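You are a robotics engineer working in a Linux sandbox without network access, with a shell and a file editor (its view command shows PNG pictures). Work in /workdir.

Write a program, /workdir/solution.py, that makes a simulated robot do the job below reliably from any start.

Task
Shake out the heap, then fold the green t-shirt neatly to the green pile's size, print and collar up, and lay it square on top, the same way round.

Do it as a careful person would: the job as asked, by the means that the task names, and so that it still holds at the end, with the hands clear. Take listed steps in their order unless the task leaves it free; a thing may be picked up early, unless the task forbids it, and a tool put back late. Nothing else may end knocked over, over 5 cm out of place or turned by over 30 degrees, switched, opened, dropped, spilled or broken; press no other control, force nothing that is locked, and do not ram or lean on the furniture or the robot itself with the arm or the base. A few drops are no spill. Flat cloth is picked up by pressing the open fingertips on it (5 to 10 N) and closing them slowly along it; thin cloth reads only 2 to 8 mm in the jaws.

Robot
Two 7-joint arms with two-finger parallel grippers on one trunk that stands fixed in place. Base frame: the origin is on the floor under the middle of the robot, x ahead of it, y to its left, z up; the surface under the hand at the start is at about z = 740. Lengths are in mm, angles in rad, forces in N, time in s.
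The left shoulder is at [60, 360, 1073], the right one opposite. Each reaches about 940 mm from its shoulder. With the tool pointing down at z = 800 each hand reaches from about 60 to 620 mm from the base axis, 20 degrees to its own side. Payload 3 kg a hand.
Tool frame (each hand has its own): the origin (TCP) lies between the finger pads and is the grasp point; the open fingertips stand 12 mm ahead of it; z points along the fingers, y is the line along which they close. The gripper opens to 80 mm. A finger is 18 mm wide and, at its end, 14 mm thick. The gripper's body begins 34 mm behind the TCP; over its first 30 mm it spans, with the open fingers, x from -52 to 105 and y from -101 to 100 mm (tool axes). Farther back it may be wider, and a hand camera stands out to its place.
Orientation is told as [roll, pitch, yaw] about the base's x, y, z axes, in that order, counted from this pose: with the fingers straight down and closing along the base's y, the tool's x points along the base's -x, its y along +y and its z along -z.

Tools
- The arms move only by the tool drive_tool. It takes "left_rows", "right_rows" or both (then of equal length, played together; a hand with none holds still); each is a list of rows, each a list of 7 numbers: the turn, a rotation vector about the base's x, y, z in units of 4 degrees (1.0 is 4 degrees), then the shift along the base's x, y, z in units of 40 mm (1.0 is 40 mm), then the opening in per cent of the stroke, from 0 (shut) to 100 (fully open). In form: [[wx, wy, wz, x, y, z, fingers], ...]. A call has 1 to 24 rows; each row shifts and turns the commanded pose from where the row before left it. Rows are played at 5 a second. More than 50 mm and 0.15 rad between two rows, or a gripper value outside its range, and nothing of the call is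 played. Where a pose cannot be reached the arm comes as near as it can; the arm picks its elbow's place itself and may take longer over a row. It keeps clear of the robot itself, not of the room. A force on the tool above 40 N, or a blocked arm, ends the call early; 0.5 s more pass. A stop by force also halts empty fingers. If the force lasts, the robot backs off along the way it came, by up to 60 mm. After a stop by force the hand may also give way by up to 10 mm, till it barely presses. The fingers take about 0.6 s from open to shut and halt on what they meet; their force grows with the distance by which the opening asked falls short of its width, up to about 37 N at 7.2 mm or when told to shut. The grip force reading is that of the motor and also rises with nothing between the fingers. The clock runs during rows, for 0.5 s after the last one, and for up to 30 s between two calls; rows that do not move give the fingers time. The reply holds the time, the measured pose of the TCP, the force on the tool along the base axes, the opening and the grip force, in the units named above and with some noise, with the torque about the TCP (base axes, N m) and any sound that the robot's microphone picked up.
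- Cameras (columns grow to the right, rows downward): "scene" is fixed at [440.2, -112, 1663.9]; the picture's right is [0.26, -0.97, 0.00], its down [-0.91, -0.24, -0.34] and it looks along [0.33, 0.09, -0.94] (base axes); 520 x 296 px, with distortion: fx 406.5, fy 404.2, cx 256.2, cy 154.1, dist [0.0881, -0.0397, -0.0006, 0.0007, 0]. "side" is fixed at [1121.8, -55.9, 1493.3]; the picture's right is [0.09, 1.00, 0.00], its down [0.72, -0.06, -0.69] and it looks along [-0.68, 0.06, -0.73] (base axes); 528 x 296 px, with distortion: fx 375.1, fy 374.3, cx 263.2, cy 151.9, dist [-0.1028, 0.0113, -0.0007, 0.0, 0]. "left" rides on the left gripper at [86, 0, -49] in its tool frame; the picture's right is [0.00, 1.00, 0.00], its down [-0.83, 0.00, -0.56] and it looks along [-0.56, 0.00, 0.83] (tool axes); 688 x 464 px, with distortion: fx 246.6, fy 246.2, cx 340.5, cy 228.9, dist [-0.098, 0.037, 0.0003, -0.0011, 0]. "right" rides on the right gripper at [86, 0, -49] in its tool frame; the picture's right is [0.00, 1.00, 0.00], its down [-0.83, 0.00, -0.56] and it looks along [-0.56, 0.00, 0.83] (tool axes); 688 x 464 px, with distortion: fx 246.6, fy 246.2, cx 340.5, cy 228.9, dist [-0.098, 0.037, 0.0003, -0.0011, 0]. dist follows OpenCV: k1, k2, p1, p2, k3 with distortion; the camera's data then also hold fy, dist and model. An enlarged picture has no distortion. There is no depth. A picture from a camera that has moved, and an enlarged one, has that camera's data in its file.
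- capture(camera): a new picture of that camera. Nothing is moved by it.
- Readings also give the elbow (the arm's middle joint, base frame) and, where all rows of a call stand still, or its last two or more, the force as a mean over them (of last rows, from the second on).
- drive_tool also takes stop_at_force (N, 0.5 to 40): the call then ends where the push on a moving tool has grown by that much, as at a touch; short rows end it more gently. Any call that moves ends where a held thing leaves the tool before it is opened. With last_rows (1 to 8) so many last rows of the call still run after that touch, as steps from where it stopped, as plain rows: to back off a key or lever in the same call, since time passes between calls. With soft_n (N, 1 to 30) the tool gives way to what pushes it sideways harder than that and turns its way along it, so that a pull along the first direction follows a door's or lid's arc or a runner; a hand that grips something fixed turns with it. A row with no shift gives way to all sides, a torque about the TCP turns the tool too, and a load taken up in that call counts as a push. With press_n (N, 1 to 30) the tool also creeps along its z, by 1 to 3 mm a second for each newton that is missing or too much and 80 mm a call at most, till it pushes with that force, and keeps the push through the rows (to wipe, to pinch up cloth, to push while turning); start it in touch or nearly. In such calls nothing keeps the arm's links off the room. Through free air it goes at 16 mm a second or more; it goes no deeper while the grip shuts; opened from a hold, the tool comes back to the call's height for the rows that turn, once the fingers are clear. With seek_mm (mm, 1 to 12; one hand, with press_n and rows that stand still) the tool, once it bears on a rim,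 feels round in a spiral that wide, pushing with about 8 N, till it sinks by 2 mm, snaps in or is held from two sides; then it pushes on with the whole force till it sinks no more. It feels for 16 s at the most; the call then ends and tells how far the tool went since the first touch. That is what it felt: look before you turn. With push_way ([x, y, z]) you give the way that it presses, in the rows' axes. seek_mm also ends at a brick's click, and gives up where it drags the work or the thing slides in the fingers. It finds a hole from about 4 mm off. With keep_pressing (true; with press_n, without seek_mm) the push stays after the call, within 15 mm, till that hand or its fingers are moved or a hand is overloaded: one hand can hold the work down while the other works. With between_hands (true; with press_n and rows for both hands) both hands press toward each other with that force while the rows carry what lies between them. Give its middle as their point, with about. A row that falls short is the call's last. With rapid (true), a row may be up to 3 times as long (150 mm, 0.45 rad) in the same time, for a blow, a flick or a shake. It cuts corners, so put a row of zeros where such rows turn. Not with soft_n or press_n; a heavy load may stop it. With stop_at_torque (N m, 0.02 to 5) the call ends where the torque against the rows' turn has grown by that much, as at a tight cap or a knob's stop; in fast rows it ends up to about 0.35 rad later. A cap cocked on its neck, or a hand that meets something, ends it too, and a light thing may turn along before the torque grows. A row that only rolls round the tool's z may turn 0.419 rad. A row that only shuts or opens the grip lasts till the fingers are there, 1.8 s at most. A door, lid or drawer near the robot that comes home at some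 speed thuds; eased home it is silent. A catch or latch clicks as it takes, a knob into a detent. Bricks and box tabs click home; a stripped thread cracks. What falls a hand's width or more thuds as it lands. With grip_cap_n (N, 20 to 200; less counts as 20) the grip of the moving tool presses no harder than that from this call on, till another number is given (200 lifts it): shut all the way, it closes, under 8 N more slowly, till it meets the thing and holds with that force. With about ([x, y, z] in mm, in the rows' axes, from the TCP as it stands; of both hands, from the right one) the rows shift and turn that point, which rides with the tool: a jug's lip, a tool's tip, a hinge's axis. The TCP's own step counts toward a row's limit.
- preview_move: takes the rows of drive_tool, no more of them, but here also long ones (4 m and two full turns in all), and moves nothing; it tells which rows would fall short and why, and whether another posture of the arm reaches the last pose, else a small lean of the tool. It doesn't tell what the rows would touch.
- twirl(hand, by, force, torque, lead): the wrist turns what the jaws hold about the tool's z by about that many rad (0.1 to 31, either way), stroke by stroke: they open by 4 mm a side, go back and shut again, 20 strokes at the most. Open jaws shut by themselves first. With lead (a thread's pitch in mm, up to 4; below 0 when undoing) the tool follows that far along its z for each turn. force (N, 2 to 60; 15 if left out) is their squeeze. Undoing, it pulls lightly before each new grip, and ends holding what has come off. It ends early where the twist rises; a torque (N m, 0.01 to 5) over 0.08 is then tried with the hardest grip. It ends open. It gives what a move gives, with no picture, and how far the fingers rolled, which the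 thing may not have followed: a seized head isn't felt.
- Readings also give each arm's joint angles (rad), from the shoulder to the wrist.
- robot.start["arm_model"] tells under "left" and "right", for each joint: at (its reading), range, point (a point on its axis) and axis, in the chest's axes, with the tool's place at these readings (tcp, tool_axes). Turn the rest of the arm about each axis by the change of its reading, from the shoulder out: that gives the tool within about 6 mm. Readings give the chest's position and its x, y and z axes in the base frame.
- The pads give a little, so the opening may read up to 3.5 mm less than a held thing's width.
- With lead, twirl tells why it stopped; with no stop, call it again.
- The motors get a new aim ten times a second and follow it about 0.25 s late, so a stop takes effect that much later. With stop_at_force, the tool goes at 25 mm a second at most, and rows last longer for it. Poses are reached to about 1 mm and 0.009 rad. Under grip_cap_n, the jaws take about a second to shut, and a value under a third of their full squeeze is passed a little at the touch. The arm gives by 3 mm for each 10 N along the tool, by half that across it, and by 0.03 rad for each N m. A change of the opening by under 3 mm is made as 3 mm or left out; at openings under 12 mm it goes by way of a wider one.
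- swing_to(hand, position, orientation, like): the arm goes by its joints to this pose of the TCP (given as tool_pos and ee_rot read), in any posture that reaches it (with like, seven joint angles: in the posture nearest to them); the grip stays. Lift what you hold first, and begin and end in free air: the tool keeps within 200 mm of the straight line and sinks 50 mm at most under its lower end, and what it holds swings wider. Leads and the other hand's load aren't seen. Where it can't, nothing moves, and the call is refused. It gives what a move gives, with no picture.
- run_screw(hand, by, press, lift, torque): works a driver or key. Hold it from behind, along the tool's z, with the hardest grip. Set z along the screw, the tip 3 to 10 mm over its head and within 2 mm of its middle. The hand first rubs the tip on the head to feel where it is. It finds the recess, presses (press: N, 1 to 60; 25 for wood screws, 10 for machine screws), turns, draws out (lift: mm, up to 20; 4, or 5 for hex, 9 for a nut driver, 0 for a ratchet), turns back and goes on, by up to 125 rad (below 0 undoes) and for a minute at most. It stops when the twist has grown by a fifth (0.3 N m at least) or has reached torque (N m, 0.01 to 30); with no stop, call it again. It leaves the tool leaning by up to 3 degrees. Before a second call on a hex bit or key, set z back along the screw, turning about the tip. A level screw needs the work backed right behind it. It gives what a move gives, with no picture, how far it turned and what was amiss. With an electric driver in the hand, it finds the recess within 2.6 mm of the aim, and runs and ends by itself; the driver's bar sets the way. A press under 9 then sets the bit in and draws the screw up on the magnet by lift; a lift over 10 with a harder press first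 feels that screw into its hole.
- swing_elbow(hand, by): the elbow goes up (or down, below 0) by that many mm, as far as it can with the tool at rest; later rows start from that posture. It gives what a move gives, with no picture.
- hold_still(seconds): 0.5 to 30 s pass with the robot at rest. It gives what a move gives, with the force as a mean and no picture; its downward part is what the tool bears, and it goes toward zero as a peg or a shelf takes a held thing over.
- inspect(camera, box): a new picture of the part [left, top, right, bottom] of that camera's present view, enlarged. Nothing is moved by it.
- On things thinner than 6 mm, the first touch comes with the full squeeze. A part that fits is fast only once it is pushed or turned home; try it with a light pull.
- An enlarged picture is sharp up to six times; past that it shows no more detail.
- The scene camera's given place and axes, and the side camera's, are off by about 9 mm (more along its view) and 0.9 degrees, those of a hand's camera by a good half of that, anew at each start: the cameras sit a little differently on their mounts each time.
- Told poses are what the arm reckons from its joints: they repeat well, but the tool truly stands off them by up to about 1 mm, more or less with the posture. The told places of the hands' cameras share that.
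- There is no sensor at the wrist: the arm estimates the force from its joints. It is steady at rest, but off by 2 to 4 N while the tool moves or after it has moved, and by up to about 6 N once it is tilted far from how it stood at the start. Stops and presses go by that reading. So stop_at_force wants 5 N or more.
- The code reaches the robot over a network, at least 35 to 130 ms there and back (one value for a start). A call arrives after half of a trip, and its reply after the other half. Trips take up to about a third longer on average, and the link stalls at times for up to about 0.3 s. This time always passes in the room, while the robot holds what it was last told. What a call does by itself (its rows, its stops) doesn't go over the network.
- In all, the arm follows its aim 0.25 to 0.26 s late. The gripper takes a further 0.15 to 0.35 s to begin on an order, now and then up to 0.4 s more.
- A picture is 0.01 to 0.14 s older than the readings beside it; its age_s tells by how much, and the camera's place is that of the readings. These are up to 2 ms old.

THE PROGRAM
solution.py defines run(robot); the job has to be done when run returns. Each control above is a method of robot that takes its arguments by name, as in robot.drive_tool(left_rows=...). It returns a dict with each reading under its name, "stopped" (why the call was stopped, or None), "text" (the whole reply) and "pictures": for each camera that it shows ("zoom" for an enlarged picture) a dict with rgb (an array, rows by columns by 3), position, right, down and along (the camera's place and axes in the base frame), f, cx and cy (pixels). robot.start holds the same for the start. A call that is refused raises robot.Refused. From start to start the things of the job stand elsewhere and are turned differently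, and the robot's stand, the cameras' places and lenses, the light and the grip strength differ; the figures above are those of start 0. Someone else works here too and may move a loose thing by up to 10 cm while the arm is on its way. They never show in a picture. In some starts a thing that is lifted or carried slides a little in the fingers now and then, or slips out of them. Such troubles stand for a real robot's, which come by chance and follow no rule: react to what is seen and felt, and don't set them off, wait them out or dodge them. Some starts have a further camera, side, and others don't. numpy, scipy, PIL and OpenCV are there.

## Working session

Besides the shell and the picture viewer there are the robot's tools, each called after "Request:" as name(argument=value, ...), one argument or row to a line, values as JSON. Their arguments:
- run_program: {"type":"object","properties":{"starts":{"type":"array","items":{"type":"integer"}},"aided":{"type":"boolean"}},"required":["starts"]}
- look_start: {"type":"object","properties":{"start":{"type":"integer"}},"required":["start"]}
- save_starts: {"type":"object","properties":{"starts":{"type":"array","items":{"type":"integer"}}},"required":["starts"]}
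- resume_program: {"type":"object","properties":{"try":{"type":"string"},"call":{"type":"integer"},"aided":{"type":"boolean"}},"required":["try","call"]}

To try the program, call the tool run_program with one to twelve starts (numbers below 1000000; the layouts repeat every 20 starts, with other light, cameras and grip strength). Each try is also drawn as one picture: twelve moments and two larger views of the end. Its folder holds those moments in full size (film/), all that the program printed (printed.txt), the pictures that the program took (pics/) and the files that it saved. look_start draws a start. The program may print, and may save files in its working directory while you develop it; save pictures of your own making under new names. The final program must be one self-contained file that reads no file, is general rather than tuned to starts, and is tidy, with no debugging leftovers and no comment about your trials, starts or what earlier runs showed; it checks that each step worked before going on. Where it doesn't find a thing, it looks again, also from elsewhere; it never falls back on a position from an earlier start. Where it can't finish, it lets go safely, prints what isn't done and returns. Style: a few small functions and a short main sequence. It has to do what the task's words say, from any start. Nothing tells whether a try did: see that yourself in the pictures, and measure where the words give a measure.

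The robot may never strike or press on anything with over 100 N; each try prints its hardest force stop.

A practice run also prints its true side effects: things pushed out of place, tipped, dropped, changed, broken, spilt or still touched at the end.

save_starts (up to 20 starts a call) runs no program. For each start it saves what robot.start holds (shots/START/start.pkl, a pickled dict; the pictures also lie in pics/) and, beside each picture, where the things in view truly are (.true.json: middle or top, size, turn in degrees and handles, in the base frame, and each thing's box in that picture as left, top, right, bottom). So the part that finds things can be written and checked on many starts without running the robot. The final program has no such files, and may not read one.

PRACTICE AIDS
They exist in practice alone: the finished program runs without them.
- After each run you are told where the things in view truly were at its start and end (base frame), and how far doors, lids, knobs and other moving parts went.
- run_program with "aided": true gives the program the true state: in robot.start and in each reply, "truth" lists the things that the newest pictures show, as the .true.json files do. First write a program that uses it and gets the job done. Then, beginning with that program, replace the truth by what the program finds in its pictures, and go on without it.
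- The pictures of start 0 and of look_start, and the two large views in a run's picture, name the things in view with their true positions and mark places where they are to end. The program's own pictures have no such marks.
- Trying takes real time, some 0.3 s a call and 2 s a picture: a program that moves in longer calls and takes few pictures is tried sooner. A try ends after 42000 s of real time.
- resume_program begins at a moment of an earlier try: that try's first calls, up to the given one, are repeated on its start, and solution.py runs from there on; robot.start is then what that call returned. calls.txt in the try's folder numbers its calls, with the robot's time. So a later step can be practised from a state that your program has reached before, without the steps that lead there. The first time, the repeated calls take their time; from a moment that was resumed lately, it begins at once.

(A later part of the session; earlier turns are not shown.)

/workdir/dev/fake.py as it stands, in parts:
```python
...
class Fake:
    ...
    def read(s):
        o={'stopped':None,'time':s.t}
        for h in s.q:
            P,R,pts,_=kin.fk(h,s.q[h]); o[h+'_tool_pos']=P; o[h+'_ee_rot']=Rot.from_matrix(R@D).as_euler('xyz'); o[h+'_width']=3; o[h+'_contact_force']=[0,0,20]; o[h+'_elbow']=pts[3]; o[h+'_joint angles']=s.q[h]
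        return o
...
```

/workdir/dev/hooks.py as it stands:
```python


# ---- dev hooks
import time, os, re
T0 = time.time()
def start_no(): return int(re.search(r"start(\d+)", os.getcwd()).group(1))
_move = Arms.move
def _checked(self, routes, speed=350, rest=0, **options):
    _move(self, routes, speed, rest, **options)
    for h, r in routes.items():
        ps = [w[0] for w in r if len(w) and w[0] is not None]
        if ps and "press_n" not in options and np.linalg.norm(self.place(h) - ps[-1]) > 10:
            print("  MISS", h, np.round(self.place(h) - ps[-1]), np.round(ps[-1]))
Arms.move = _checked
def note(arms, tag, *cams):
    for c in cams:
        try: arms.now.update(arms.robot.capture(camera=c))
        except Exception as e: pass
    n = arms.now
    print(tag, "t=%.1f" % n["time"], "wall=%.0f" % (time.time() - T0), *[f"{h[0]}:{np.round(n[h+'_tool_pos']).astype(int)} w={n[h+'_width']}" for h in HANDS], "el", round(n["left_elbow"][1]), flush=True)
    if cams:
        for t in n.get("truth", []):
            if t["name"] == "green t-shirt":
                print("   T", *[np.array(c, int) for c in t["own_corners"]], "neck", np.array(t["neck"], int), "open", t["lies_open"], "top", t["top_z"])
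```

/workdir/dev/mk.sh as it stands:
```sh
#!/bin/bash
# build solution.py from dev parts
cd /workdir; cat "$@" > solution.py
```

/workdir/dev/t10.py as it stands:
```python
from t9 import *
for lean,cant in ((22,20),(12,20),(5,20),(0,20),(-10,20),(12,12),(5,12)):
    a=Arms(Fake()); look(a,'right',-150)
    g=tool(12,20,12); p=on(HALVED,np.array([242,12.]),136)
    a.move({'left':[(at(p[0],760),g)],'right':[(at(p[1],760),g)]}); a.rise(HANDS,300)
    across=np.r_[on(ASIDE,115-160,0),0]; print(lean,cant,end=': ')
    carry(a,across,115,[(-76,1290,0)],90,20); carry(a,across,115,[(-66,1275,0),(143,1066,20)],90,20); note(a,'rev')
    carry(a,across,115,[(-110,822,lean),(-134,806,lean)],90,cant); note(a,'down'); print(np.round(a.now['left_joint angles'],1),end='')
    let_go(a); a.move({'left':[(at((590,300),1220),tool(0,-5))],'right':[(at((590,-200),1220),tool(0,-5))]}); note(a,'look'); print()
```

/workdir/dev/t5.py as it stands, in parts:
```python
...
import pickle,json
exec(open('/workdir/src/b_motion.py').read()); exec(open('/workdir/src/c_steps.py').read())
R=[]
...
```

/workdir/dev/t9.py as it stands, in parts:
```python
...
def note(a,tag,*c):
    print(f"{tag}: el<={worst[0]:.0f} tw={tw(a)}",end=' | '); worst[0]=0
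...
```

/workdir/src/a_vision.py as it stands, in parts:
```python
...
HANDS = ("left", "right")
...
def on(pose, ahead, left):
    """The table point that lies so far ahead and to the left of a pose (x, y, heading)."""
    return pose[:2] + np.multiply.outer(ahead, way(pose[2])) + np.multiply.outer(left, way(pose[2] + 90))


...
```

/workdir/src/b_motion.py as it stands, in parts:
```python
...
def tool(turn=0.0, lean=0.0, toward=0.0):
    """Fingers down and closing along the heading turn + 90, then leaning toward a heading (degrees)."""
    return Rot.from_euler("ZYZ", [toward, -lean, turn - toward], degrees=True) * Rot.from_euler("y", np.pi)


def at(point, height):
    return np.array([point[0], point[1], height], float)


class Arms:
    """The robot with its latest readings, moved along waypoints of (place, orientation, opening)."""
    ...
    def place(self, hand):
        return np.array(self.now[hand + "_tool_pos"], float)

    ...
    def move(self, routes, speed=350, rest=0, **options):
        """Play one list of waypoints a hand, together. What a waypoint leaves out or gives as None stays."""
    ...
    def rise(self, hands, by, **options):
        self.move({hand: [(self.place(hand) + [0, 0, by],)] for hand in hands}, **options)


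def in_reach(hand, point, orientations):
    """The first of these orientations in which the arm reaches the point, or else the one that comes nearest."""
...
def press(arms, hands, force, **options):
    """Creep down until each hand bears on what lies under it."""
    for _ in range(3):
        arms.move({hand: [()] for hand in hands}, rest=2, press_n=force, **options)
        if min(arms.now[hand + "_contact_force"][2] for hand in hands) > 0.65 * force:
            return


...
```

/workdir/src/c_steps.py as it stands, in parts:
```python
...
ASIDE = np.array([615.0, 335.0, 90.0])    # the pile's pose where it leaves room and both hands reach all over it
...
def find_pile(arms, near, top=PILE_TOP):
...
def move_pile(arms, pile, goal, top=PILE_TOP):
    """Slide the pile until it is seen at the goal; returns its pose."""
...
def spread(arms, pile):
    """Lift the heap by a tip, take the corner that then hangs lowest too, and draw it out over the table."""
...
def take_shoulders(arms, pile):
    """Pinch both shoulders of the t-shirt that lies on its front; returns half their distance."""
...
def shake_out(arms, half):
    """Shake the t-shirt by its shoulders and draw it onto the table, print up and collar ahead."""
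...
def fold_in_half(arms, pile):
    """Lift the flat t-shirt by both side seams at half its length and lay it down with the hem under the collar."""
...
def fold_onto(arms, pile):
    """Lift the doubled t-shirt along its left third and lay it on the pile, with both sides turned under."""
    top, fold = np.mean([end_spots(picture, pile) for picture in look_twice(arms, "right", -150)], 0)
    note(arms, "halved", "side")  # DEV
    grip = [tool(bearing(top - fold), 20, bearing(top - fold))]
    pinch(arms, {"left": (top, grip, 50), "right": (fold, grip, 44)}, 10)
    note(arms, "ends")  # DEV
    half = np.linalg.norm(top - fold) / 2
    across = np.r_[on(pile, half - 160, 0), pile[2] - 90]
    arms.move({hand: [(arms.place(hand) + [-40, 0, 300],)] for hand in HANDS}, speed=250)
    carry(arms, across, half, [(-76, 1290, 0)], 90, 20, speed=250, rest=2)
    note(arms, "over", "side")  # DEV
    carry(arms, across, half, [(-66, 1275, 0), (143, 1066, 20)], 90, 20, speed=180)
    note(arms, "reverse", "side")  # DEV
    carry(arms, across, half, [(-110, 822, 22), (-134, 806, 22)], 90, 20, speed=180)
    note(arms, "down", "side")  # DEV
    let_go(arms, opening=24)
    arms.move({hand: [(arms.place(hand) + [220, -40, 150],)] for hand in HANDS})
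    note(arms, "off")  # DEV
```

```bash
cd /workdir/dev; sed -i 's/for lean,cant in .*/for lean,cant,T in ((10,15,90),(10,15,80),(15,15,75),(0,15,90),(0,15,80),(10,20,75),(20,20,70)):/; s/,90,20)/,T,20)/g; s/,90,cant)/,T,cant)/; s/print(lean,cant,/print(lean,cant,T,/' t10.py; python3 t10.py | cut -c1-300
```

```text
10 15 90: rev: el<=377 tw=0.58 | down: el<=350 tw=1.55 | [ 0.7  0.3 -0.8  2.7 -0.5  0.   2.1]look: el<=483 tw=3.02 | 
10 15 80: rev: el<=379 tw=0.56 | down: el<=352 tw=1.62 | [ 0.7  0.4 -0.9  2.7 -0.7 -0.1  2.1]look: el<=510 tw=3.13 | 
15 15 75: rev: el<=381 tw=0.54 | down: el<=354 tw=1.97 | [ 0.9  0.5 -1.   2.7 -0.7 -0.3  2.1]look: el<=349 tw=5.62 | 
0 15 90: rev: el<=377 tw=0.58 | down: el<=348 tw=0.67 | [ 0.3  0.3 -0.4  2.6 -0.6  0.3  2. ]look: el<=384 tw=1.0 | 
0 15 80: rev: el<=379 tw=0.56 | down: el<=350 tw=0.67 | [ 0.3  0.3 -0.4  2.6 -0.7  0.3  1.9]look: el<=387 tw=1.0 | 
10 20 75: rev: el<=381 tw=0.54 | down: el<=351 tw=2.04 | [ 1.   0.5 -1.1  2.7 -0.7 -0.1  2.1]look: el<=349 tw=5.62 | 
20 20 70: rev: el<=382 tw=0.53 | down: el<=460 tw=-1.77 | [-1.   0.3  0.8  2.6 -2.1  0.5  2.1]look: el<=460 tw=-0.27 | 
```

```bash
cd /workdir; python3 - <<'E'
p='/workdir/src/c_steps.py'; s=open(p).read()
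s=s.replace('''    arms.move({hand: [(arms.place(hand) + [220, -40, 150],)] for hand in HANDS})
    note(arms, "off")  # DEV
''','').replace("[(-110, 822, 22), (-134, 806, 22)], 90, 20","[(-110, 822, 0), (-134, 806, -4)], 90, 15")
open(p,'w').write(s)
s=open('dev/hooks.py').read()
s=s.replace('''"top", t["top_z"])''','''"top", t["top_z"], "mid", np.array(t["centre"], int))''')
s=s.replace('''"wall=%.0f" % (time.time() - T0), *[f"{h[0]}:{np.round(n[h+'_tool_pos']).astype(int)} w={n[h+'_width']}" for h in HANDS], "el", round(n["left_elbow"][1]), flush=True)''','''"w", n["left_width"], n["right_width"], "el", round(n["left_elbow"][1]), flush=True)''')
open('dev/hooks.py','w').write(s)
E
cat > dev/q6.py <<'E'

def pat(arms, pile):
    for side in (-95, 0, 95):
        spots = {"left": on(pile, 90, side), "right": on(pile, -135, side)}
        arms.move({h: [(at(p, 880), in_reach(h, at(p, 800), [tool(45, l, 45) for l in (0, 5, 10, 15, 20, 25, 30)]), 70), (at(p, 822),)] for h, p in spots.items()})
        press(arms, HANDS, 6, push_way=[0, 0, -1])
        z = [round(arms.place(h)[2]) for h in HANDS]
        arms.rise(HANDS, 80)
        note(arms, f"pat {z}", "side")

def run(robot):
    arms = Arms(robot)
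    try:
        home = find_pile(arms, np.array([780, 300]))
        pile = move_pile(arms, home, ASIDE)
        spread(arms, pile)
        shake_out(arms, take_shoulders(arms, pile))
        fold_in_half(arms, pile)
        fold_onto(arms, pile)
        print(np.round(find_pile(arms, pile, 805))); note(arms, "folded", "side", "scene")
        if start_no() % 2: 
            pat(arms, pile); find_pile(arms, pile, 805)
        move_pile(arms, pile, home, 800)
        note(arms, "end", "side", "scene")
    except Trouble as e:
        print("TROUBLE", e, arms.now["left_contact_force"], arms.now["right_contact_force"]); note(arms, "end", "left", "right", "side")
E
bash dev/mk.sh src/a_vision.py src/b_motion.py src/c_steps.py dev/hooks.py dev/q6.py; cd dev; python3 t9.py | sed 's/ -> \[[^]]*\]//g' | cut -c200-520 | sed -n 5,6p
```

```text
64 tw=0.18 | reverse: el<=363 tw=0.2 | down: el<=362 tw=0.2 | twist 0.38: el<=364 tw=-0.13 | back: el<=353 tw=-0.12 | end: el<=355 tw=-0.19 | 
```

Request:
run_program(
  starts=[1,2,13,16],
  aided=true,
)

```text
start 1: the program ran to its end; ended at 92 s after 61 calls; force stops 1, the hardest at 50 N; side effects: staff pile was pushed out of place; picture: runs/035_start1/film.png
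truly, at the start (base frame, mm): green t-shirt middle [698.0, -233.0, 784.0], its own corners (two of the hem, then the upper outer ends) [[792.0, -225.0, 743.0], [688.0, -251.0, 742.0], [779.0, -108.0, 752.0], [767.0, -292.0, 741.0]], the middle of its top edge [589.0, -201.0, 744.0], 12% lying open; folded green t-shirt middle [781.0, 319.0, 769.0], turned -96.0 degrees; folded green t-shirt middle [785.0, 306.0, 749.0], turned -98.0 degrees
truly, at the end (base frame, mm): green t-shirt middle [897.0, 45.0, 757.0], its own corners (two of the hem, then the upper outer ends) [[943.0, 404.0, 759.0], [878.0, 170.0, 764.0], [938.0, -350.0, 751.0], [798.0, 240.0, 759.0]], the middle of its top edge [969.0, -33.0, 742.0], 28% lying open; folded green t-shirt middle [624.0, 335.0, 769.0], turned -3.0 degrees; folded green t-shirt middle [636.0, 340.0, 749.0], turned -5.0 degrees
  MISS left [-84.  -1.  48.] [760. 280. 920.]
twist 1.11 t=31.9 w 80.0 80.0 el 352
pile [624. 339.  88.]
tip [762. -99.] -126 t=43.1 w 80.0 80.0 el 339
hang 765.0 t=54.4 w 80.0 3.0 el 343
   T [ 643 -143  842] [ 587  -28 1065] [ 629  -87 1627] [581 -32 938] neck [ 702  -66 1276] open 0.06 top 1631.0 mid [ 625  -76 1199]
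tip [ 652. -106.] -94 t=59.9 w 80.0 3.0 el 318
   T [ 649 -109  768] [ 599 -220  783] [ 653 -426 1247] [ 589 -116  761] neck [ 704 -376  902] open 0.14 top 1253.0 mid [ 632 -296  879]
diag t=71.6 w 7.4 3.0 el 361
   T [ 591  365 1328] [ 573  172 1264] [ 600 -396 1321] [ 536  232 1178] neck [ 643  -35 1233] open 0.18 top 1339.0 mid [ 597   35 1253]
twist 0.83 t=86.2 w 80.0 80.0 el 339
spread t=86.2 w 80.0 80.0 el 339
   T [943 404 759] [878 170 764] [ 938 -350  751] [798 240 759] neck [969 -33 742] open 0.28 top 797.0 mid [897  45 757]
[[969.0, -219.0], [969.0, 184.0]] 90
TROUBLE stopped in row 6 (right hand): the force on the tool passed its limit at 50 N (the readings are from after the stop) (hand on the other arm); the commanded pose is now the measured one [-3.8, 3.8, 1.5] [2.3, -2.2, 1.8]
end t=91.3 w 40.0 40.0 el 344
   T [943 404 759] [878 170 764] [ 938 -350  751] [798 240 759] neck [969 -33 742] open 0.28 top 797.0 mid [897  45 757]

start 2: the program ran to its end; ended at 176 s after 102 calls; force stops 0; side effects: staff pile was pushed out of place; staff tee is still touched; picture: runs/035_start2/film.png
truly, at the start (base frame, mm): green t-shirt middle [698.0, -233.0, 784.0], its own corners (two of the hem, then the upper outer ends) [[792.0, -225.0, 743.0], [688.0, -251.0, 742.0], [779.0, -108.0, 752.0], [767.0, -292.0, 741.0]], the middle of its top edge [589.0, -201.0, 744.0], 12% lying open; folded green t-shirt middle [768.0, 250.0, 769.0], turned -72.0 degrees; folded green t-shirt middle [772.0, 243.0, 749.0], turned -75.0 degrees
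truly, at the end (base frame, mm): green t-shirt middle [737.0, 318.0, 917.0], its own corners (two of the hem, then the upper outer ends) [[734.0, 448.0, 952.0], [673.0, 447.0, 785.0], [570.0, 374.0, 783.0], [726.0, 380.0, 879.0]], the middle of its top edge [766.0, 489.0, 938.0], 16% lying open; folded green t-shirt middle [625.0, 333.0, 769.0], turned -1.0 degrees; folded green t-shirt middle [635.0, 338.0, 749.0], turned -4.0 degrees
  MISS left [-84.   1.  48.] [760. 280. 920.]
twist 0.85 t=30.5 w 80.1 80.1 el 352
pile [625. 337.  89.]
tip [762. -95.] -127 t=41.9 w 80.1 80.1 el 339
hang 766.0 t=53.7 w 80.1 3.1 el 344
   T [ 620 -141  839] [ 641  -18 1057] [ 633  -88 1627] [643 -16 938] neck [ 692 -129 1280] open 0.06 top 1627.0 mid [ 629  -74 1198]
tip [580. -76.] -79 t=59.4 w 80.1 2.9 el 318
   T [586 -70 744] [ 684 -251  754] [ 655 -429 1247] [ 694 -138  741] neck [ 671 -428  899] open 0.16 top 1251.0 mid [ 645 -310  877]
diag t=70.8 w 7.3 2.9 el 364
   T [ 603  381 1318] [606  79 995] [ 601 -402 1317] [605 143 890] neck [ 603 -207 1012] open 0.15 top 1335.0 mid [ 608  -10 1163]
twist 0.95 t=86.0 w 80.1 79.8 el 339
spread t=86.0 w 80.1 79.8 el 339
   T [924 390 743] [653  76 746] [ 929 -386  754] [542 137 746] neck [ 664 -208  742] open 0.56 top 796.0 mid [814  -6 748]
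[[579.0, -29.0], [836.0, -333.0]] -50
shaken t=102.2 w 3.9 2.6 el 314
   T [600  77 857] [ 565 -311  853] [ 579 -331 1338] [ 489   69 1328] neck [ 488 -116 1426] open 0.12 top 1476.0 mid [ 525 -109 1205]
flat t=107.3 w 3.9 2.6 el 251
   T [475 141 564] [ 471 -319  550] [ 796 -316  741] [779  67 769] neck [ 847 -114  782] open 0.59 top 811.0 mid [ 677 -110  728]
twist 0.48 t=118.0 w 79.8 79.6 el 344
flat [ 770. -115.    0.] [ 242. -228.  216.]
flat [ 754. -109.    0.] [ 244. -226.  189.]
seams t=134.4 w 3.4 3.6 el 289
doubled t=139.4 w 3.1 3.6 el 263
   T [857  96 822] [ 952 -369  825] [ 979 -398  900] [920 109 888] neck [ 927 -148  788] open 0.11 top 1140.0 mid [ 938 -138  972]
halved [ 700. -196.   12.] [ 219.  136.  191. -149.]
halved [ 684. -190.   12.] [ 217.  135.  189. -151.]
halved t=153.5 w 80.1 79.6 el 341
   T [780  87 742] [ 878 -392  742] [ 816 -409  624] [743  57 763] neck [ 891 -156  742] open 0.49 top 771.0 mid [ 705 -188  739]
ends t=165.3 w 7.8 7.3 el 200
over t=172.9 w 7.0 3.4 el 312
   T [ 529  455 1162] [550 452 916] [574 374 797] [ 521  383 1089] neck [ 566  499 1149] open 0.08 top 1297.0 mid [ 552  322 1107]
TROUBLE stopped in row 10 (left hand): the arm was blocked; the commanded pose is now the measured one [0.5, -0.8, -2.3] [3.0, 0.7, -0.8]
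end t=175.6 w 7.0 3.4 el 409
   T [733 448 952] [673 447 786] [570 374 783] [720 379 880] neck [766 489 938] open 0.16 top 1086.0 mid [737 318 917]

start 13: the program ran to its end; ended at 192 s after 117 calls; force stops 1, the hardest at 99 N; side effects: staff pile was pushed out of place; picture: runs/035_start13/film.png
truly, at the start (base frame, mm): green t-shirt middle [682.0, -187.0, 784.0], its own corners (two of the hem, then the upper outer ends) [[588.0, -195.0, 743.0], [692.0, -169.0, 742.0], [601.0, -313.0, 752.0], [613.0, -128.0, 741.0]], the middle of its top edge [791.0, -219.0, 744.0], 12% lying open; folded green t-shirt middle [820.0, 330.0, 769.0], turned -79.0 degrees; folded green t-shirt middle [825.0, 330.0, 749.0], turned -82.0 degrees
truly, at the end (base frame, mm): green t-shirt middle [613.0, 327.0, 791.0], its own corners (two of the hem, then the upper outer ends) [[582.0, 463.0, 782.0], [641.0, 442.0, 781.0], [584.0, 387.0, 780.0], [654.0, 393.0, 794.0]], the middle of its top edge [604.0, 515.0, 781.0], 29% lying open; folded green t-shirt middle [624.0, 337.0, 769.0], turned -2.0 degrees; folded green t-shirt middle [635.0, 343.0, 749.0], turned -4.0 degrees
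 [646. -55.] -74 t=61.6 w 79.6 2.7 el 319
   T [654 -61 742] [ 682 -382  757] [ 651 -404 1265] [ 740 -298  741] neck [ 588 -420  916] open 0.15 top 1273.0 mid [ 671 -347  888]
diag t=73.5 w 3.8 2.7 el 363
   T [ 599  351 1323] [579  39 994] [ 601 -397 1317] [608  69 850] neck [ 580 -266  992] open 0.13 top 1332.0 mid [ 601  -58 1144]
twist 0.97 t=87.7 w 79.8 79.6 el 339
spread t=87.7 w 79.8 79.6 el 339
   T [940 362 744] [648  27 756] [ 932 -414  760] [496  61 751] neck [ 644 -274  742] open 0.65 top 771.0 mid [796 -56 745]
[[528.0, -101.0], [821.0, -374.0]] -43
shaken t=105.7 w 3.4 4.0 el 315
   T [580  84 846] [ 549 -351  854] [ 546 -393 1328] [ 486  143 1332] neck [ 482 -130 1428] open 0.11 top 1475.0 mid [ 526 -128 1206]
flat t=111.5 w 3.4 4.0 el 251
   T [480 102 552] [ 473 -358  562] [ 795 -346  741] [807  62 741] neck [ 853 -134  798] open 0.62 top 834.0 mid [ 680 -130  729]
twist 0.53 t=121.8 w 80.0 80.0 el 345
flat [ 771. -127.    2.] [ 252. -228.  217.]
flat [ 771. -140.    2.] [ 249. -232.  210.]
seams t=134.9 w 2.1 3.2 el 281
doubled t=139.8 w 2.1 3.0 el 266
   T [855  90 808] [ 956 -373  811] [ 980 -392  904] [881  91 892] neck [ 940 -148  788] open 0.11 top 1136.0 mid [ 938 -140  967]
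halved [ 691. -185.   15.] [ 226.  127.  200. -143.]
halved [ 691. -198.   13.] [ 222.  134.  193. -147.]
halved t=153.9 w 80.0 79.6 el 341
   T [799  69 742] [ 888 -379  741] [ 816 -411  627] [732  58 745] neck [ 892 -155  742] open 0.49 top 765.0 mid [ 707 -186  740]
ends t=165.1 w 4.2 3.4 el 198
over t=172.4 w 3.8 2.3 el 320
   T [ 518  472 1186] [555 440 899] [597 385 806] [ 520  389 1095] neck [ 533  505 1155] open 0.09 top 1296.0 mid [ 552  328 1107]
reverse t=175.8 w 3.6 2.3 el 410
   T [745 466 962] [642 442 789] [584 388 781] [746 385 871] neck [753 496 932] open 0.16 top 1072.0 mid [745 325 907]
down t=178.8 w 3.8 2.3 el 382
   T [580 463 784] [640 442 781] [584 387 780] [653 393 795] neck [603 514 781] open 0.28 top 833.0 mid [612 327 792]
[601. 351.  91.]
folded t=189.0 w 80.0 79.8 el 351
   T [582 463 782] [641 442 781] [584 387 780] [654 393 794] neck [604 515 781] open 0.29 top 831.0 mid [613 327 792]
TROUBLE stopped in row 10 (left hand): the force on the tool passed its limit at 99 N (the readings are from after the stop); the commanded pose is now the measured one [2.5, -1.1, 1.3] [0.8, -0.8, 1.4]
end t=192.1 w 69.9 69.7 el 378
   T [582 463 782] [641 442 781] [584 387 780] [654 393 794] neck [604 515 781] open 0.29 top 831.0 mid [613 327 791]

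start 16: the program ran to its end; ended at 220 s after 135 calls; force stops 1, the hardest at 46 N; side effects: staff pile was pushed out of place; picture: runs/035_start16/film.png
truly, at the start (base frame, mm): green t-shirt middle [682.0, -187.0, 784.0], its own corners (two of the hem, then the upper outer ends) [[588.0, -195.0, 743.0], [692.0, -169.0, 742.0], [601.0, -313.0, 752.0], [613.0, -128.0, 741.0]], the middle of its top edge [791.0, -219.0, 744.0], 12% lying open
truly, at the end (base frame, mm): green t-shirt middle [748.0, 354.0, 788.0], its own corners (two of the hem, then the upper outer ends) [[788.0, 447.0, 789.0], [837.0, 428.0, 765.0], [717.0, 418.0, 780.0], [793.0, 394.0, 794.0]], the middle of its top edge [821.0, 464.0, 776.0], 21% lying open
8
   T [620 -69 761] [ 662 -280  764] [ 651 -427 1194] [ 737 -114  741] neck [ 632 -409  821] open 0.2 top 1210.0 mid [ 652 -313  864]
diag t=72.0 w 1.9 3.4 el 363
   T [ 596  353 1337] [583  28 976] [ 598 -360 1301] [623 118 830] neck [ 585 -226  954] open 0.16 top 1337.0 mid [ 609  -38 1120]
twist 0.98 t=87.9 w 80.0 80.0 el 339
spread t=87.9 w 80.0 80.0 el 339
   T [894 376 745] [600  16 748] [ 900 -376  750] [479 112 703] neck [ 566 -239  742] open 0.65 top 788.0 mid [742 -43 746]
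[[482.0, -63.0], [739.0, -359.0]] -49
shaken t=104.4 w 2.5 2.2 el 313
   T [543 114 850] [ 551 -335  845] [ 519 -399 1339] [ 481   49 1320] neck [ 483 -118 1412] open 0.13 top 1480.0 mid [ 525 -125 1197]
flat t=109.6 w 2.7 2.4 el 249
   T [447 117 563] [ 488 -321  537] [ 785 -370  741] [766 134 743] neck [ 856 -119  760] open 0.59 top 815.0 mid [ 669 -118  726]
twist 0.53 t=118.6 w 79.6 80.0 el 345
flat [ 741. -143.    1.] [ 252. -208.  199.]
flat [ 738. -135.    2.] [ 258. -204.  187.]
seams t=134.2 w 3.1 3.4 el 279
doubled t=139.3 w 3.0 3.4 el 260
   T [839  87 851] [ 956 -344  825] [ 964 -373  889] [885 114 892] neck [ 926 -152  768] open 0.12 top 1138.0 mid [ 935 -139  962]
halved [ 727. -214.    8.] [ 207.  155.  169. -172.]
halved [ 724. -206.    9.] [ 201.  152.  165. -172.]
halved t=152.6 w 80.0 80.0 el 341
   T [752  55 742] [ 879 -361  744] [ 836 -409  738] [745  87 754] neck [ 913 -155  745] open 0.5 top 790.0 mid [ 716 -186  746]
ends t=163.2 w 5.0 5.5 el 195
over t=169.8 w 4.8 2.4 el 330
   T [ 541  432 1166] [542 441 959] [555 356 821] [ 492  380 1121] neck [ 550  501 1157] open 0.1 top 1300.0 mid [ 548  323 1114]
reverse t=172.4 w 4.8 2.5 el 394
   T [764 432 943] [680 435 785] [560 359 791] [714 380 897] neck [760 493 934] open 0.17 top 1076.0 mid [743 324 911]
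down t=175.5 w 4.6 2.4 el 377
   T [584 430 793] [674 437 785] [554 365 780] [604 379 800] neck [614 449 781] open 0.26 top 847.0 mid [606 323 794]
[615. 367.  93.]
folded t=185.9 w 79.6 79.8 el 351
   T [587 431 793] [674 437 785] [554 365 780] [606 379 801] neck [617 450 781] open 0.26 top 846.0 mid [608 323 794]
Sliding the pile: stopped in row 23 (right hand): the force on the tool passed its limit at 46 N (the readings are from after the stop); the commanded pose is now the measured one
TROUBLE the pile is not in sight [1.9, 1.3, -0.9] [0.7, -0.2, 0.2]
end t=219.1 w 79.6 80.0 el 329
   T [788 447 789] [837 428 765] [717 418 780] [793 394 794] neck [821 464 776] open 0.21 top 833.0 mid [748 354 788]
```

```bash
cd /workdir && ls && wc -l src/*.py dev/*.py && cat src/a_vision.py
```

```text
dev
pics
runs
shots
solution.py
src
start0
  144 src/a_vision.py
  161 src/b_motion.py
  169 src/c_steps.py
  160 dev/base.py
   38 dev/chain.py
   26 dev/e1.py
   40 dev/e10.py
   19 dev/e11.py
   35 dev/e12.py
   26 dev/e2.py
   38 dev/e3.py
   20 dev/e4.py
   38 dev/e5.py
   20 dev/e6.py
   14 dev/e7.py
   22 dev/e8.py
   21 dev/e9.py
   26 dev/fake.py
   37 dev/geo.py
   24 dev/hooks.py
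   56 dev/kin.py
   15 dev/m.py
   21 dev/mont.py
   27 dev/p0.py
   28 dev/p1.py
   27 dev/p2.py
    7 dev/q1.py
   14 dev/q2.py
   15 dev/q3.py
   42 dev/q4.py
   25 dev/q5.py
   26 dev/q6.py
   14 dev/s.py
   14 dev/seg.py
   17 dev/show.py
   29 dev/t1.py
    9 dev/t10.py
   24 dev/t2.py
   19 dev/t3.py
   25 dev/t4.py
   14 dev/t5.py
   10 dev/t6.py
   21 dev/t7.py
   17 dev/t8.py
   29 dev/t9.py
   16 dev/z.py
 1639 total
"""Shake out a heaped t-shirt, fold it and lay it square on its pile."""
from itertools import zip_longest

import cv2
import numpy as np
from scipy import ndimage, optimize
from scipy.spatial.transform import Rotation as Rot, Slerp

HANDS = ("left", "right")
SHOULDER = {"left": np.array([60, 360, 1073]), "right": np.array([60, -360, 1073])}
TABLE, PILE_TOP, WALL = 740.0, 777.0, 540.0
CELL, ORIGIN = 2.0, np.array([330.0, -560.0])   # the top-down map: mm a cell, and its corner
GRID = ORIGIN + CELL * np.stack(np.mgrid[:410, :560], -1)


class Trouble(Exception):
    """A step did not work out."""


# ---------------------------------------------------------------- seeing

def way(angle):
    return np.array([np.cos(np.radians(angle)), np.sin(np.radians(angle))])


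def bearing(vector):
    return np.degrees(np.arctan2(vector[1], vector[0]))


def on(pose, ahead, left):
    """The table point that lies so far ahead and to the left of a pose (x, y, heading)."""
    return pose[:2] + np.multiply.outer(ahead, way(pose[2])) + np.multiply.outer(left, way(pose[2] + 90))


def within(pose, points):
    """How far ahead and to the left of a pose these table points lie."""
    return (points - pose[:2]) @ way(pose[2]), (points - pose[:2]) @ way(pose[2] + 90)


def sample(picture, image, points):
    """What an image that belongs to this picture shows at these base-frame points."""
    d = points - picture["position"]
    depth = np.maximum(d @ picture["along"], 1)
    x, y = d @ picture["right"] / depth, d @ picture["down"] / depth
    k1, k2, p1, p2, k3 = picture["dist"]
    r2 = x * x + y * y
    gain = 1 + r2 * (k1 + r2 * (k2 + r2 * k3))
    u = picture["f"] * (x * gain + 2 * p1 * x * y + p2 * (r2 + 2 * x * x)) + picture["cx"]
    v = picture["fy"] * (y * gain + 2 * p2 * x * y + p1 * (r2 + 2 * y * y)) + picture["cy"]
    return cv2.remap(np.float32(image), np.float32(np.where(r2 < 3.5, u, -9)), np.float32(v), cv2.INTER_LINEAR)


def tints(picture):
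    """How much greener and how much yellower than the table each pixel is."""
    red, green, blue = np.moveaxis(np.log(cv2.GaussianBlur(np.float32(picture["rgb"]), (0, 0), 0.7) + 8), 2, 0)
    table = np.dstack([GRID, np.full(GRID.shape[:2], TABLE)])[80:, 90:520:]
    seen = sample(picture, np.ones_like(red), table) > 0.99
    return [tint - np.percentile(sample(picture, tint, table)[seen], share)
            for tint, share in ((green - red, 15), (green - blue, 85))]


def from_above(picture, height):
    """Top-down maps of the cloth, of the print on it and of the print's yellow, for things at this height."""
    points = np.dstack([GRID, np.full(GRID.shape[:2], height)])
    greener, yellower = (sample(picture, tint, points) for tint in tints(picture))
    cloth = ndimage.binary_fill_holes(ndimage.binary_opening(greener > 0.27, iterations=2))
    return cloth, cloth & (greener < 0.27), ndimage.binary_opening(cloth & (yellower > 0.25), iterations=2)


def print_pose(picture, height, near):
    """The middle of the printed glass's yellow bowl and the way to the collar, or None where they don't show."""
    _, ink, yellow = from_above(picture, height)
    bowl = GRID[largest(yellow & (np.linalg.norm(GRID - near, axis=2) < 220))]
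    if len(bowl) * CELL ** 2 < 1200:
        return None
    middle, marks = bowl.mean(0), GRID[ink]

    def words(heading):
        ahead, left = within(np.r_[middle, heading], marks)
        return marks[(abs(ahead + 120) < 16) & (abs(left) < 90)]

    found = max(map(words, range(0, 360, 2)), key=len)
    if len(found) * CELL ** 2 < 500:
        return None
    across = np.linalg.eigh(np.cov(found.T))[1][:, 0]
    return np.r_[middle, bearing(across * np.sign(across @ (middle - found.mean(0))))]


def largest(mask):
    labels, count = ndimage.label(mask)
    return labels == 1 + np.argmax(np.bincount(labels.ravel())[1:]) if count else mask


def outline(mask):
    """The edge of a mask's largest patch as table points 1 mm apart, running anticlockwise."""
    cells = max(cv2.findContours(np.uint8(mask), cv2.RETR_EXTERNAL, cv2.CHAIN_APPROX_NONE)[0], key=len)[:, 0]
    points = ndimage.gaussian_filter1d(ORIGIN + CELL * cells[:, ::-1], 1.5, axis=0, mode="wrap")
    run = np.r_[0, np.cumsum(np.linalg.norm(np.diff(points, axis=0), axis=1))]
    return np.column_stack([np.interp(np.arange(run[-1]), run, axis) for axis in points.T])


def shirt_outline(pictures, pile, height=TABLE + 3):
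    """The outline of the cloth beside the pile, as far as all the pictures agree on it."""
    def off_pile(points):
        ahead, left = within(pile, points)
        return (abs(ahead) > 200) | (abs(left) > 160)

    cloth = off_pile(GRID)
    for picture in pictures:
        eye = picture["position"]
        cloth &= from_above(picture, height)[0]
        cloth &= off_pile(eye[:2] + (GRID - eye[:2]) * (eye[2] - PILE_TOP) / (eye[2] - height))
    cloth = largest(ndimage.binary_opening(cloth, iterations=3))
    if cloth.sum() * CELL ** 2 < 10000:
        raise Trouble("the t-shirt is not in sight")
    return outline(cloth)


def best_tip(edge, merit):
    """The point of an outline that is best by this merit and by how pointed it is, and the way into the cloth."""
    inward = (np.roll(edge, 50, 0) + np.roll(edge, -50, 0)) / 2 - edge
    best = np.argmax(merit + 2 * np.linalg.norm(inward, axis=1))
    return edge[best], bearing(inward[best])


def lowest_hanging(picture, hand):
    """The height of the lower end of the cloth that hangs from a hand."""
    height, aside = np.mgrid[TABLE + 10:1150:CELL, -250:250:CELL]
    plane = np.dstack([on(np.r_[hand[:2], bearing(hand - picture["position"])], 0, aside), height])
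    cloth = ndimage.binary_opening(sample(picture, tints(picture)[0], plane) > 0.27, iterations=3)
    if not cloth.any():
        raise Trouble("the t-shirt does not hang from the hand")
    return height[cloth].min()


def collar_points(edge):
    """Where along an outline the collar's right and left points are, with the neck's notch between them."""
    hull = np.sort(cv2.convexHull(np.float32(edge), returnPoints=False)[:, 0])
    for right, left in zip(hull, np.r_[hull[1:], hull[0] + len(edge)]):
        span = edge.take(range(right, left + 1), 0, mode="wrap")
        chord = span[-1] - span[0]
        along, depth = within(np.r_[span[0], bearing(chord)], span)
        if 115 < along[-1] < 175 and 12 < depth.max() < 50 and 0.25 < along[depth.argmax()] / along[-1] < 0.75:
            yield right, left
```

```bash
cd /workdir && cat src/b_motion.py
```

```text
# ---------------------------------------------------------------- moving

def tool(turn=0.0, lean=0.0, toward=0.0):
    """Fingers down and closing along the heading turn + 90, then leaning toward a heading (degrees)."""
    return Rot.from_euler("ZYZ", [toward, -lean, turn - toward], degrees=True) * Rot.from_euler("y", np.pi)


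def at(point, height):
    return np.array([point[0], point[1], height], float)


class Arms:
    """The robot with its latest readings, moved along waypoints of (place, orientation, opening)."""

    def __init__(self, robot):
        self.robot, self.now = robot, dict(robot.start)
        self.opening = {hand: self.width(hand) * (self.width(hand) > 15) for hand in HANDS}

    def place(self, hand):
        return np.array(self.now[hand + "_tool_pos"], float)

    def width(self, hand):
        return self.now[hand + "_width"]

    def state(self, hand):
        return self.place(hand), Rot.from_euler("xyz", self.now[hand + "_ee_rot"]) * tool(), self.opening[hand]

    def picture(self, hand):
        self.now.update(self.robot.capture(camera=hand))
        return self.now["pictures"][hand]

    def move(self, routes, speed=350, rest=0, **options):
        """Play one list of waypoints a hand, together. What a waypoint leaves out or gives as None stays."""
        keys = {hand: [self.state(hand)] for hand in routes}
        for hand, route in routes.items():
            for waypoint in route:
                keys[hand].append([old if new is None else new for old, new in zip_longest(keys[hand][-1], waypoint)])
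        lengths = np.max([[max(np.linalg.norm(b[0] - a[0]), 330 * (b[1] * a[1].inv()).magnitude(), 0.001)
                           for a, b in zip(key, key[1:])] for key in keys.values()], 0)
        marks = np.r_[0, np.cumsum(lengths)]
        steps = np.ones(int(np.ceil(marks[-1] / (speed / 5))))
        if speed > 150 and len(steps) > 2:
            steps = np.r_[0.5, steps[1:], 0.5]
        times = np.r_[0, np.cumsum(steps) / steps.sum(), [1] * rest].clip(0, 1) * marks[-1]
        rows = {}
        for hand, key in keys.items():
            places, turns, openings = zip(*key)
            turns = Slerp(marks, Rot.concatenate(turns))(times)
            rows[hand] = np.column_stack([
                (turns[1:] * turns[:-1].inv()).as_rotvec(degrees=True) / 4,
                np.diff([np.interp(times, marks, axis) for axis in np.transpose(places)]).T / 40,
                np.minimum(100, np.take(openings, np.searchsorted(marks, times[1:])) / 0.8)])
            self.opening[hand] = openings[-1]
        if max(np.linalg.norm(row.reshape(2, 3) / [[2.13], [1.245]], axis=1).max()
               for part in rows.values() for row in part[:, :6]) > 1:
            options["rapid"] = True
        for first in range(0, len(times) - 1, 24):
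            self.now.update(self.robot.drive_tool(
                **{hand + "_rows": part[first:first + 24].tolist() for hand, part in rows.items()}, **options))
            if self.now["stopped"]:
                raise Trouble(self.now["stopped"])

    def rise(self, hands, by, **options):
        self.move({hand: [(self.place(hand) + [0, 0, by],)] for hand in hands}, **options)


def in_reach(hand, point, orientations):
    """The first of these orientations in which the arm reaches the point, or else the one that comes nearest."""
    def stretch(orientation):
        fingers = orientation.apply([0, 0, 1])
        flange = point - 213 * fingers - SHOULDER[hand]
        return np.hypot(flange @ fingers, np.linalg.norm(np.cross(flange, fingers)) - 88)

    return min(orientations, key=lambda orientation: max(stretch(orientation), 705))


def level(turn):
    """Orientations near a turn in which both fingertips stand at the same height, the most upright first."""
    return [tool(turn + off, lean, turn + off) for off in (0, 10, -10, 20, -20, 30, -30)
            for lean in (0, 5, -5, 10, -10, 15, -15, 20, -20, -25, -30)]


def press(arms, hands, force, **options):
    """Creep down until each hand bears on what lies under it."""
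    for _ in range(3):
        arms.move({hand: [()] for hand in hands}, rest=2, press_n=force, **options)
        if min(arms.now[hand + "_contact_force"][2] for hand in hands) > 0.65 * force:
            return


def pinch(arms, spots, force=7):
    """Press open fingers on the cloth and shut them. Spots: hand -> (table point, orientations, opening)."""
    arms.move({hand: [(at(point, TABLE + 110), in_reach(hand, at(point, TABLE + 15), orientations), opening),
                      (at(point, TABLE + 45),)] for hand, (point, orientations, opening) in spots.items()})
    arms.move({hand: [(at(spot[0], TABLE + 18),)] for hand, spot in spots.items()}, speed=120)
    press(arms, spots, force)
    arms.move({hand: [(None, None, 0)] for hand in spots}, press_n=force)
    check_hold(arms, spots)


def check_hold(arms, hands):
    for hand in hands:
        if arms.width(hand) < 1:
            raise Trouble(f"the {hand} hand holds no cloth")


def let_go(arms, opening=40):
    """Open both hands and draw them back along their fingers and up."""
    arms.move({hand: [(None, None, opening)] for hand in HANDS})
    backs = {hand: arms.place(hand) - arms.state(hand)[1].apply([0, 0, 40]) for hand in HANDS}
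    arms.move({hand: [(back,), (back + [0, 0, 60],)] for hand, back in backs.items()}, speed=250)


def look(arms, hand, y):
    """A picture of the table from high above this y, with the other hand out of the way."""
    sides = {"left": max(y + 380, 220), "right": min(y - 380, -220), hand: y}
    high = {each: [(at((590, sides[each]), 1220), tool(0, -5), 80)] for each in HANDS}
    arms.move(high, speed=600)
    untwist(arms)
    return arms.picture(hand)


def swivel(arms, old, new, y=280):
    """Turn the left hand with the arm stretched out, which twists the upper arm the same way."""
    arms.move({"left": [(at((620, y), 1000), tool(old)), (at((760, y), 920), tool(old, 5)), (None, tool(new, 5))]},
              speed=600)


def untwist(arms):
    """Undo a twist of the left upper arm, which would swing its elbow into the wall later on."""
    for _ in range(3):
        (first, _, third), here = arms.now["left_joint angles"][:3], arms.state("left")
        if abs(first - third) < 0.35:
            return
        swivel(arms, -50, np.clip(100 * (third - first), -110, 100) - 50, y=120)
        arms.move({"left": [(here[0],), here]}, speed=700)
        note(arms, f"twist {first - third:.2f}")  # DEV


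def look_twice(arms, hand, y):
    """Pictures from the near and the far side, in which the errors of the camera's mount are opposite."""
    near, side = look(arms, hand, y), (1 if hand == "right" else -1)
    halfway, start = (at((650, y), 1210), tool(90 * side)), arms.state(hand)
    arms.move({hand: [halfway, (at((700, y), 1190), tool(180, 15))]}, speed=700)
    far = arms.picture(hand)
    arms.move({hand: [halfway, start]}, speed=700)
    return [near, far]


def carry(arms, pose, half, path, turn=-90, cant=0, **options):
    """Move both hands, half to each side of a pose's middle line, along (ahead, height, lean) waypoints."""
    def waypoint(hand, aside, ahead, height, lean):
        point = at(on(pose, ahead, aside), height)
        return point, in_reach(hand, point, [tool(pose[2] + turn, lean + more, pose[2]) * Rot.from_euler(
            "y", -cant, degrees=True) for more in sorted(range(-65, 66, 5), key=abs)])

    arms.move({hand: [waypoint(hand, aside, *step) for step in path] for hand, aside in zip(HANDS, (half, -half))},
              **options)
    check_hold(arms, HANDS)
```

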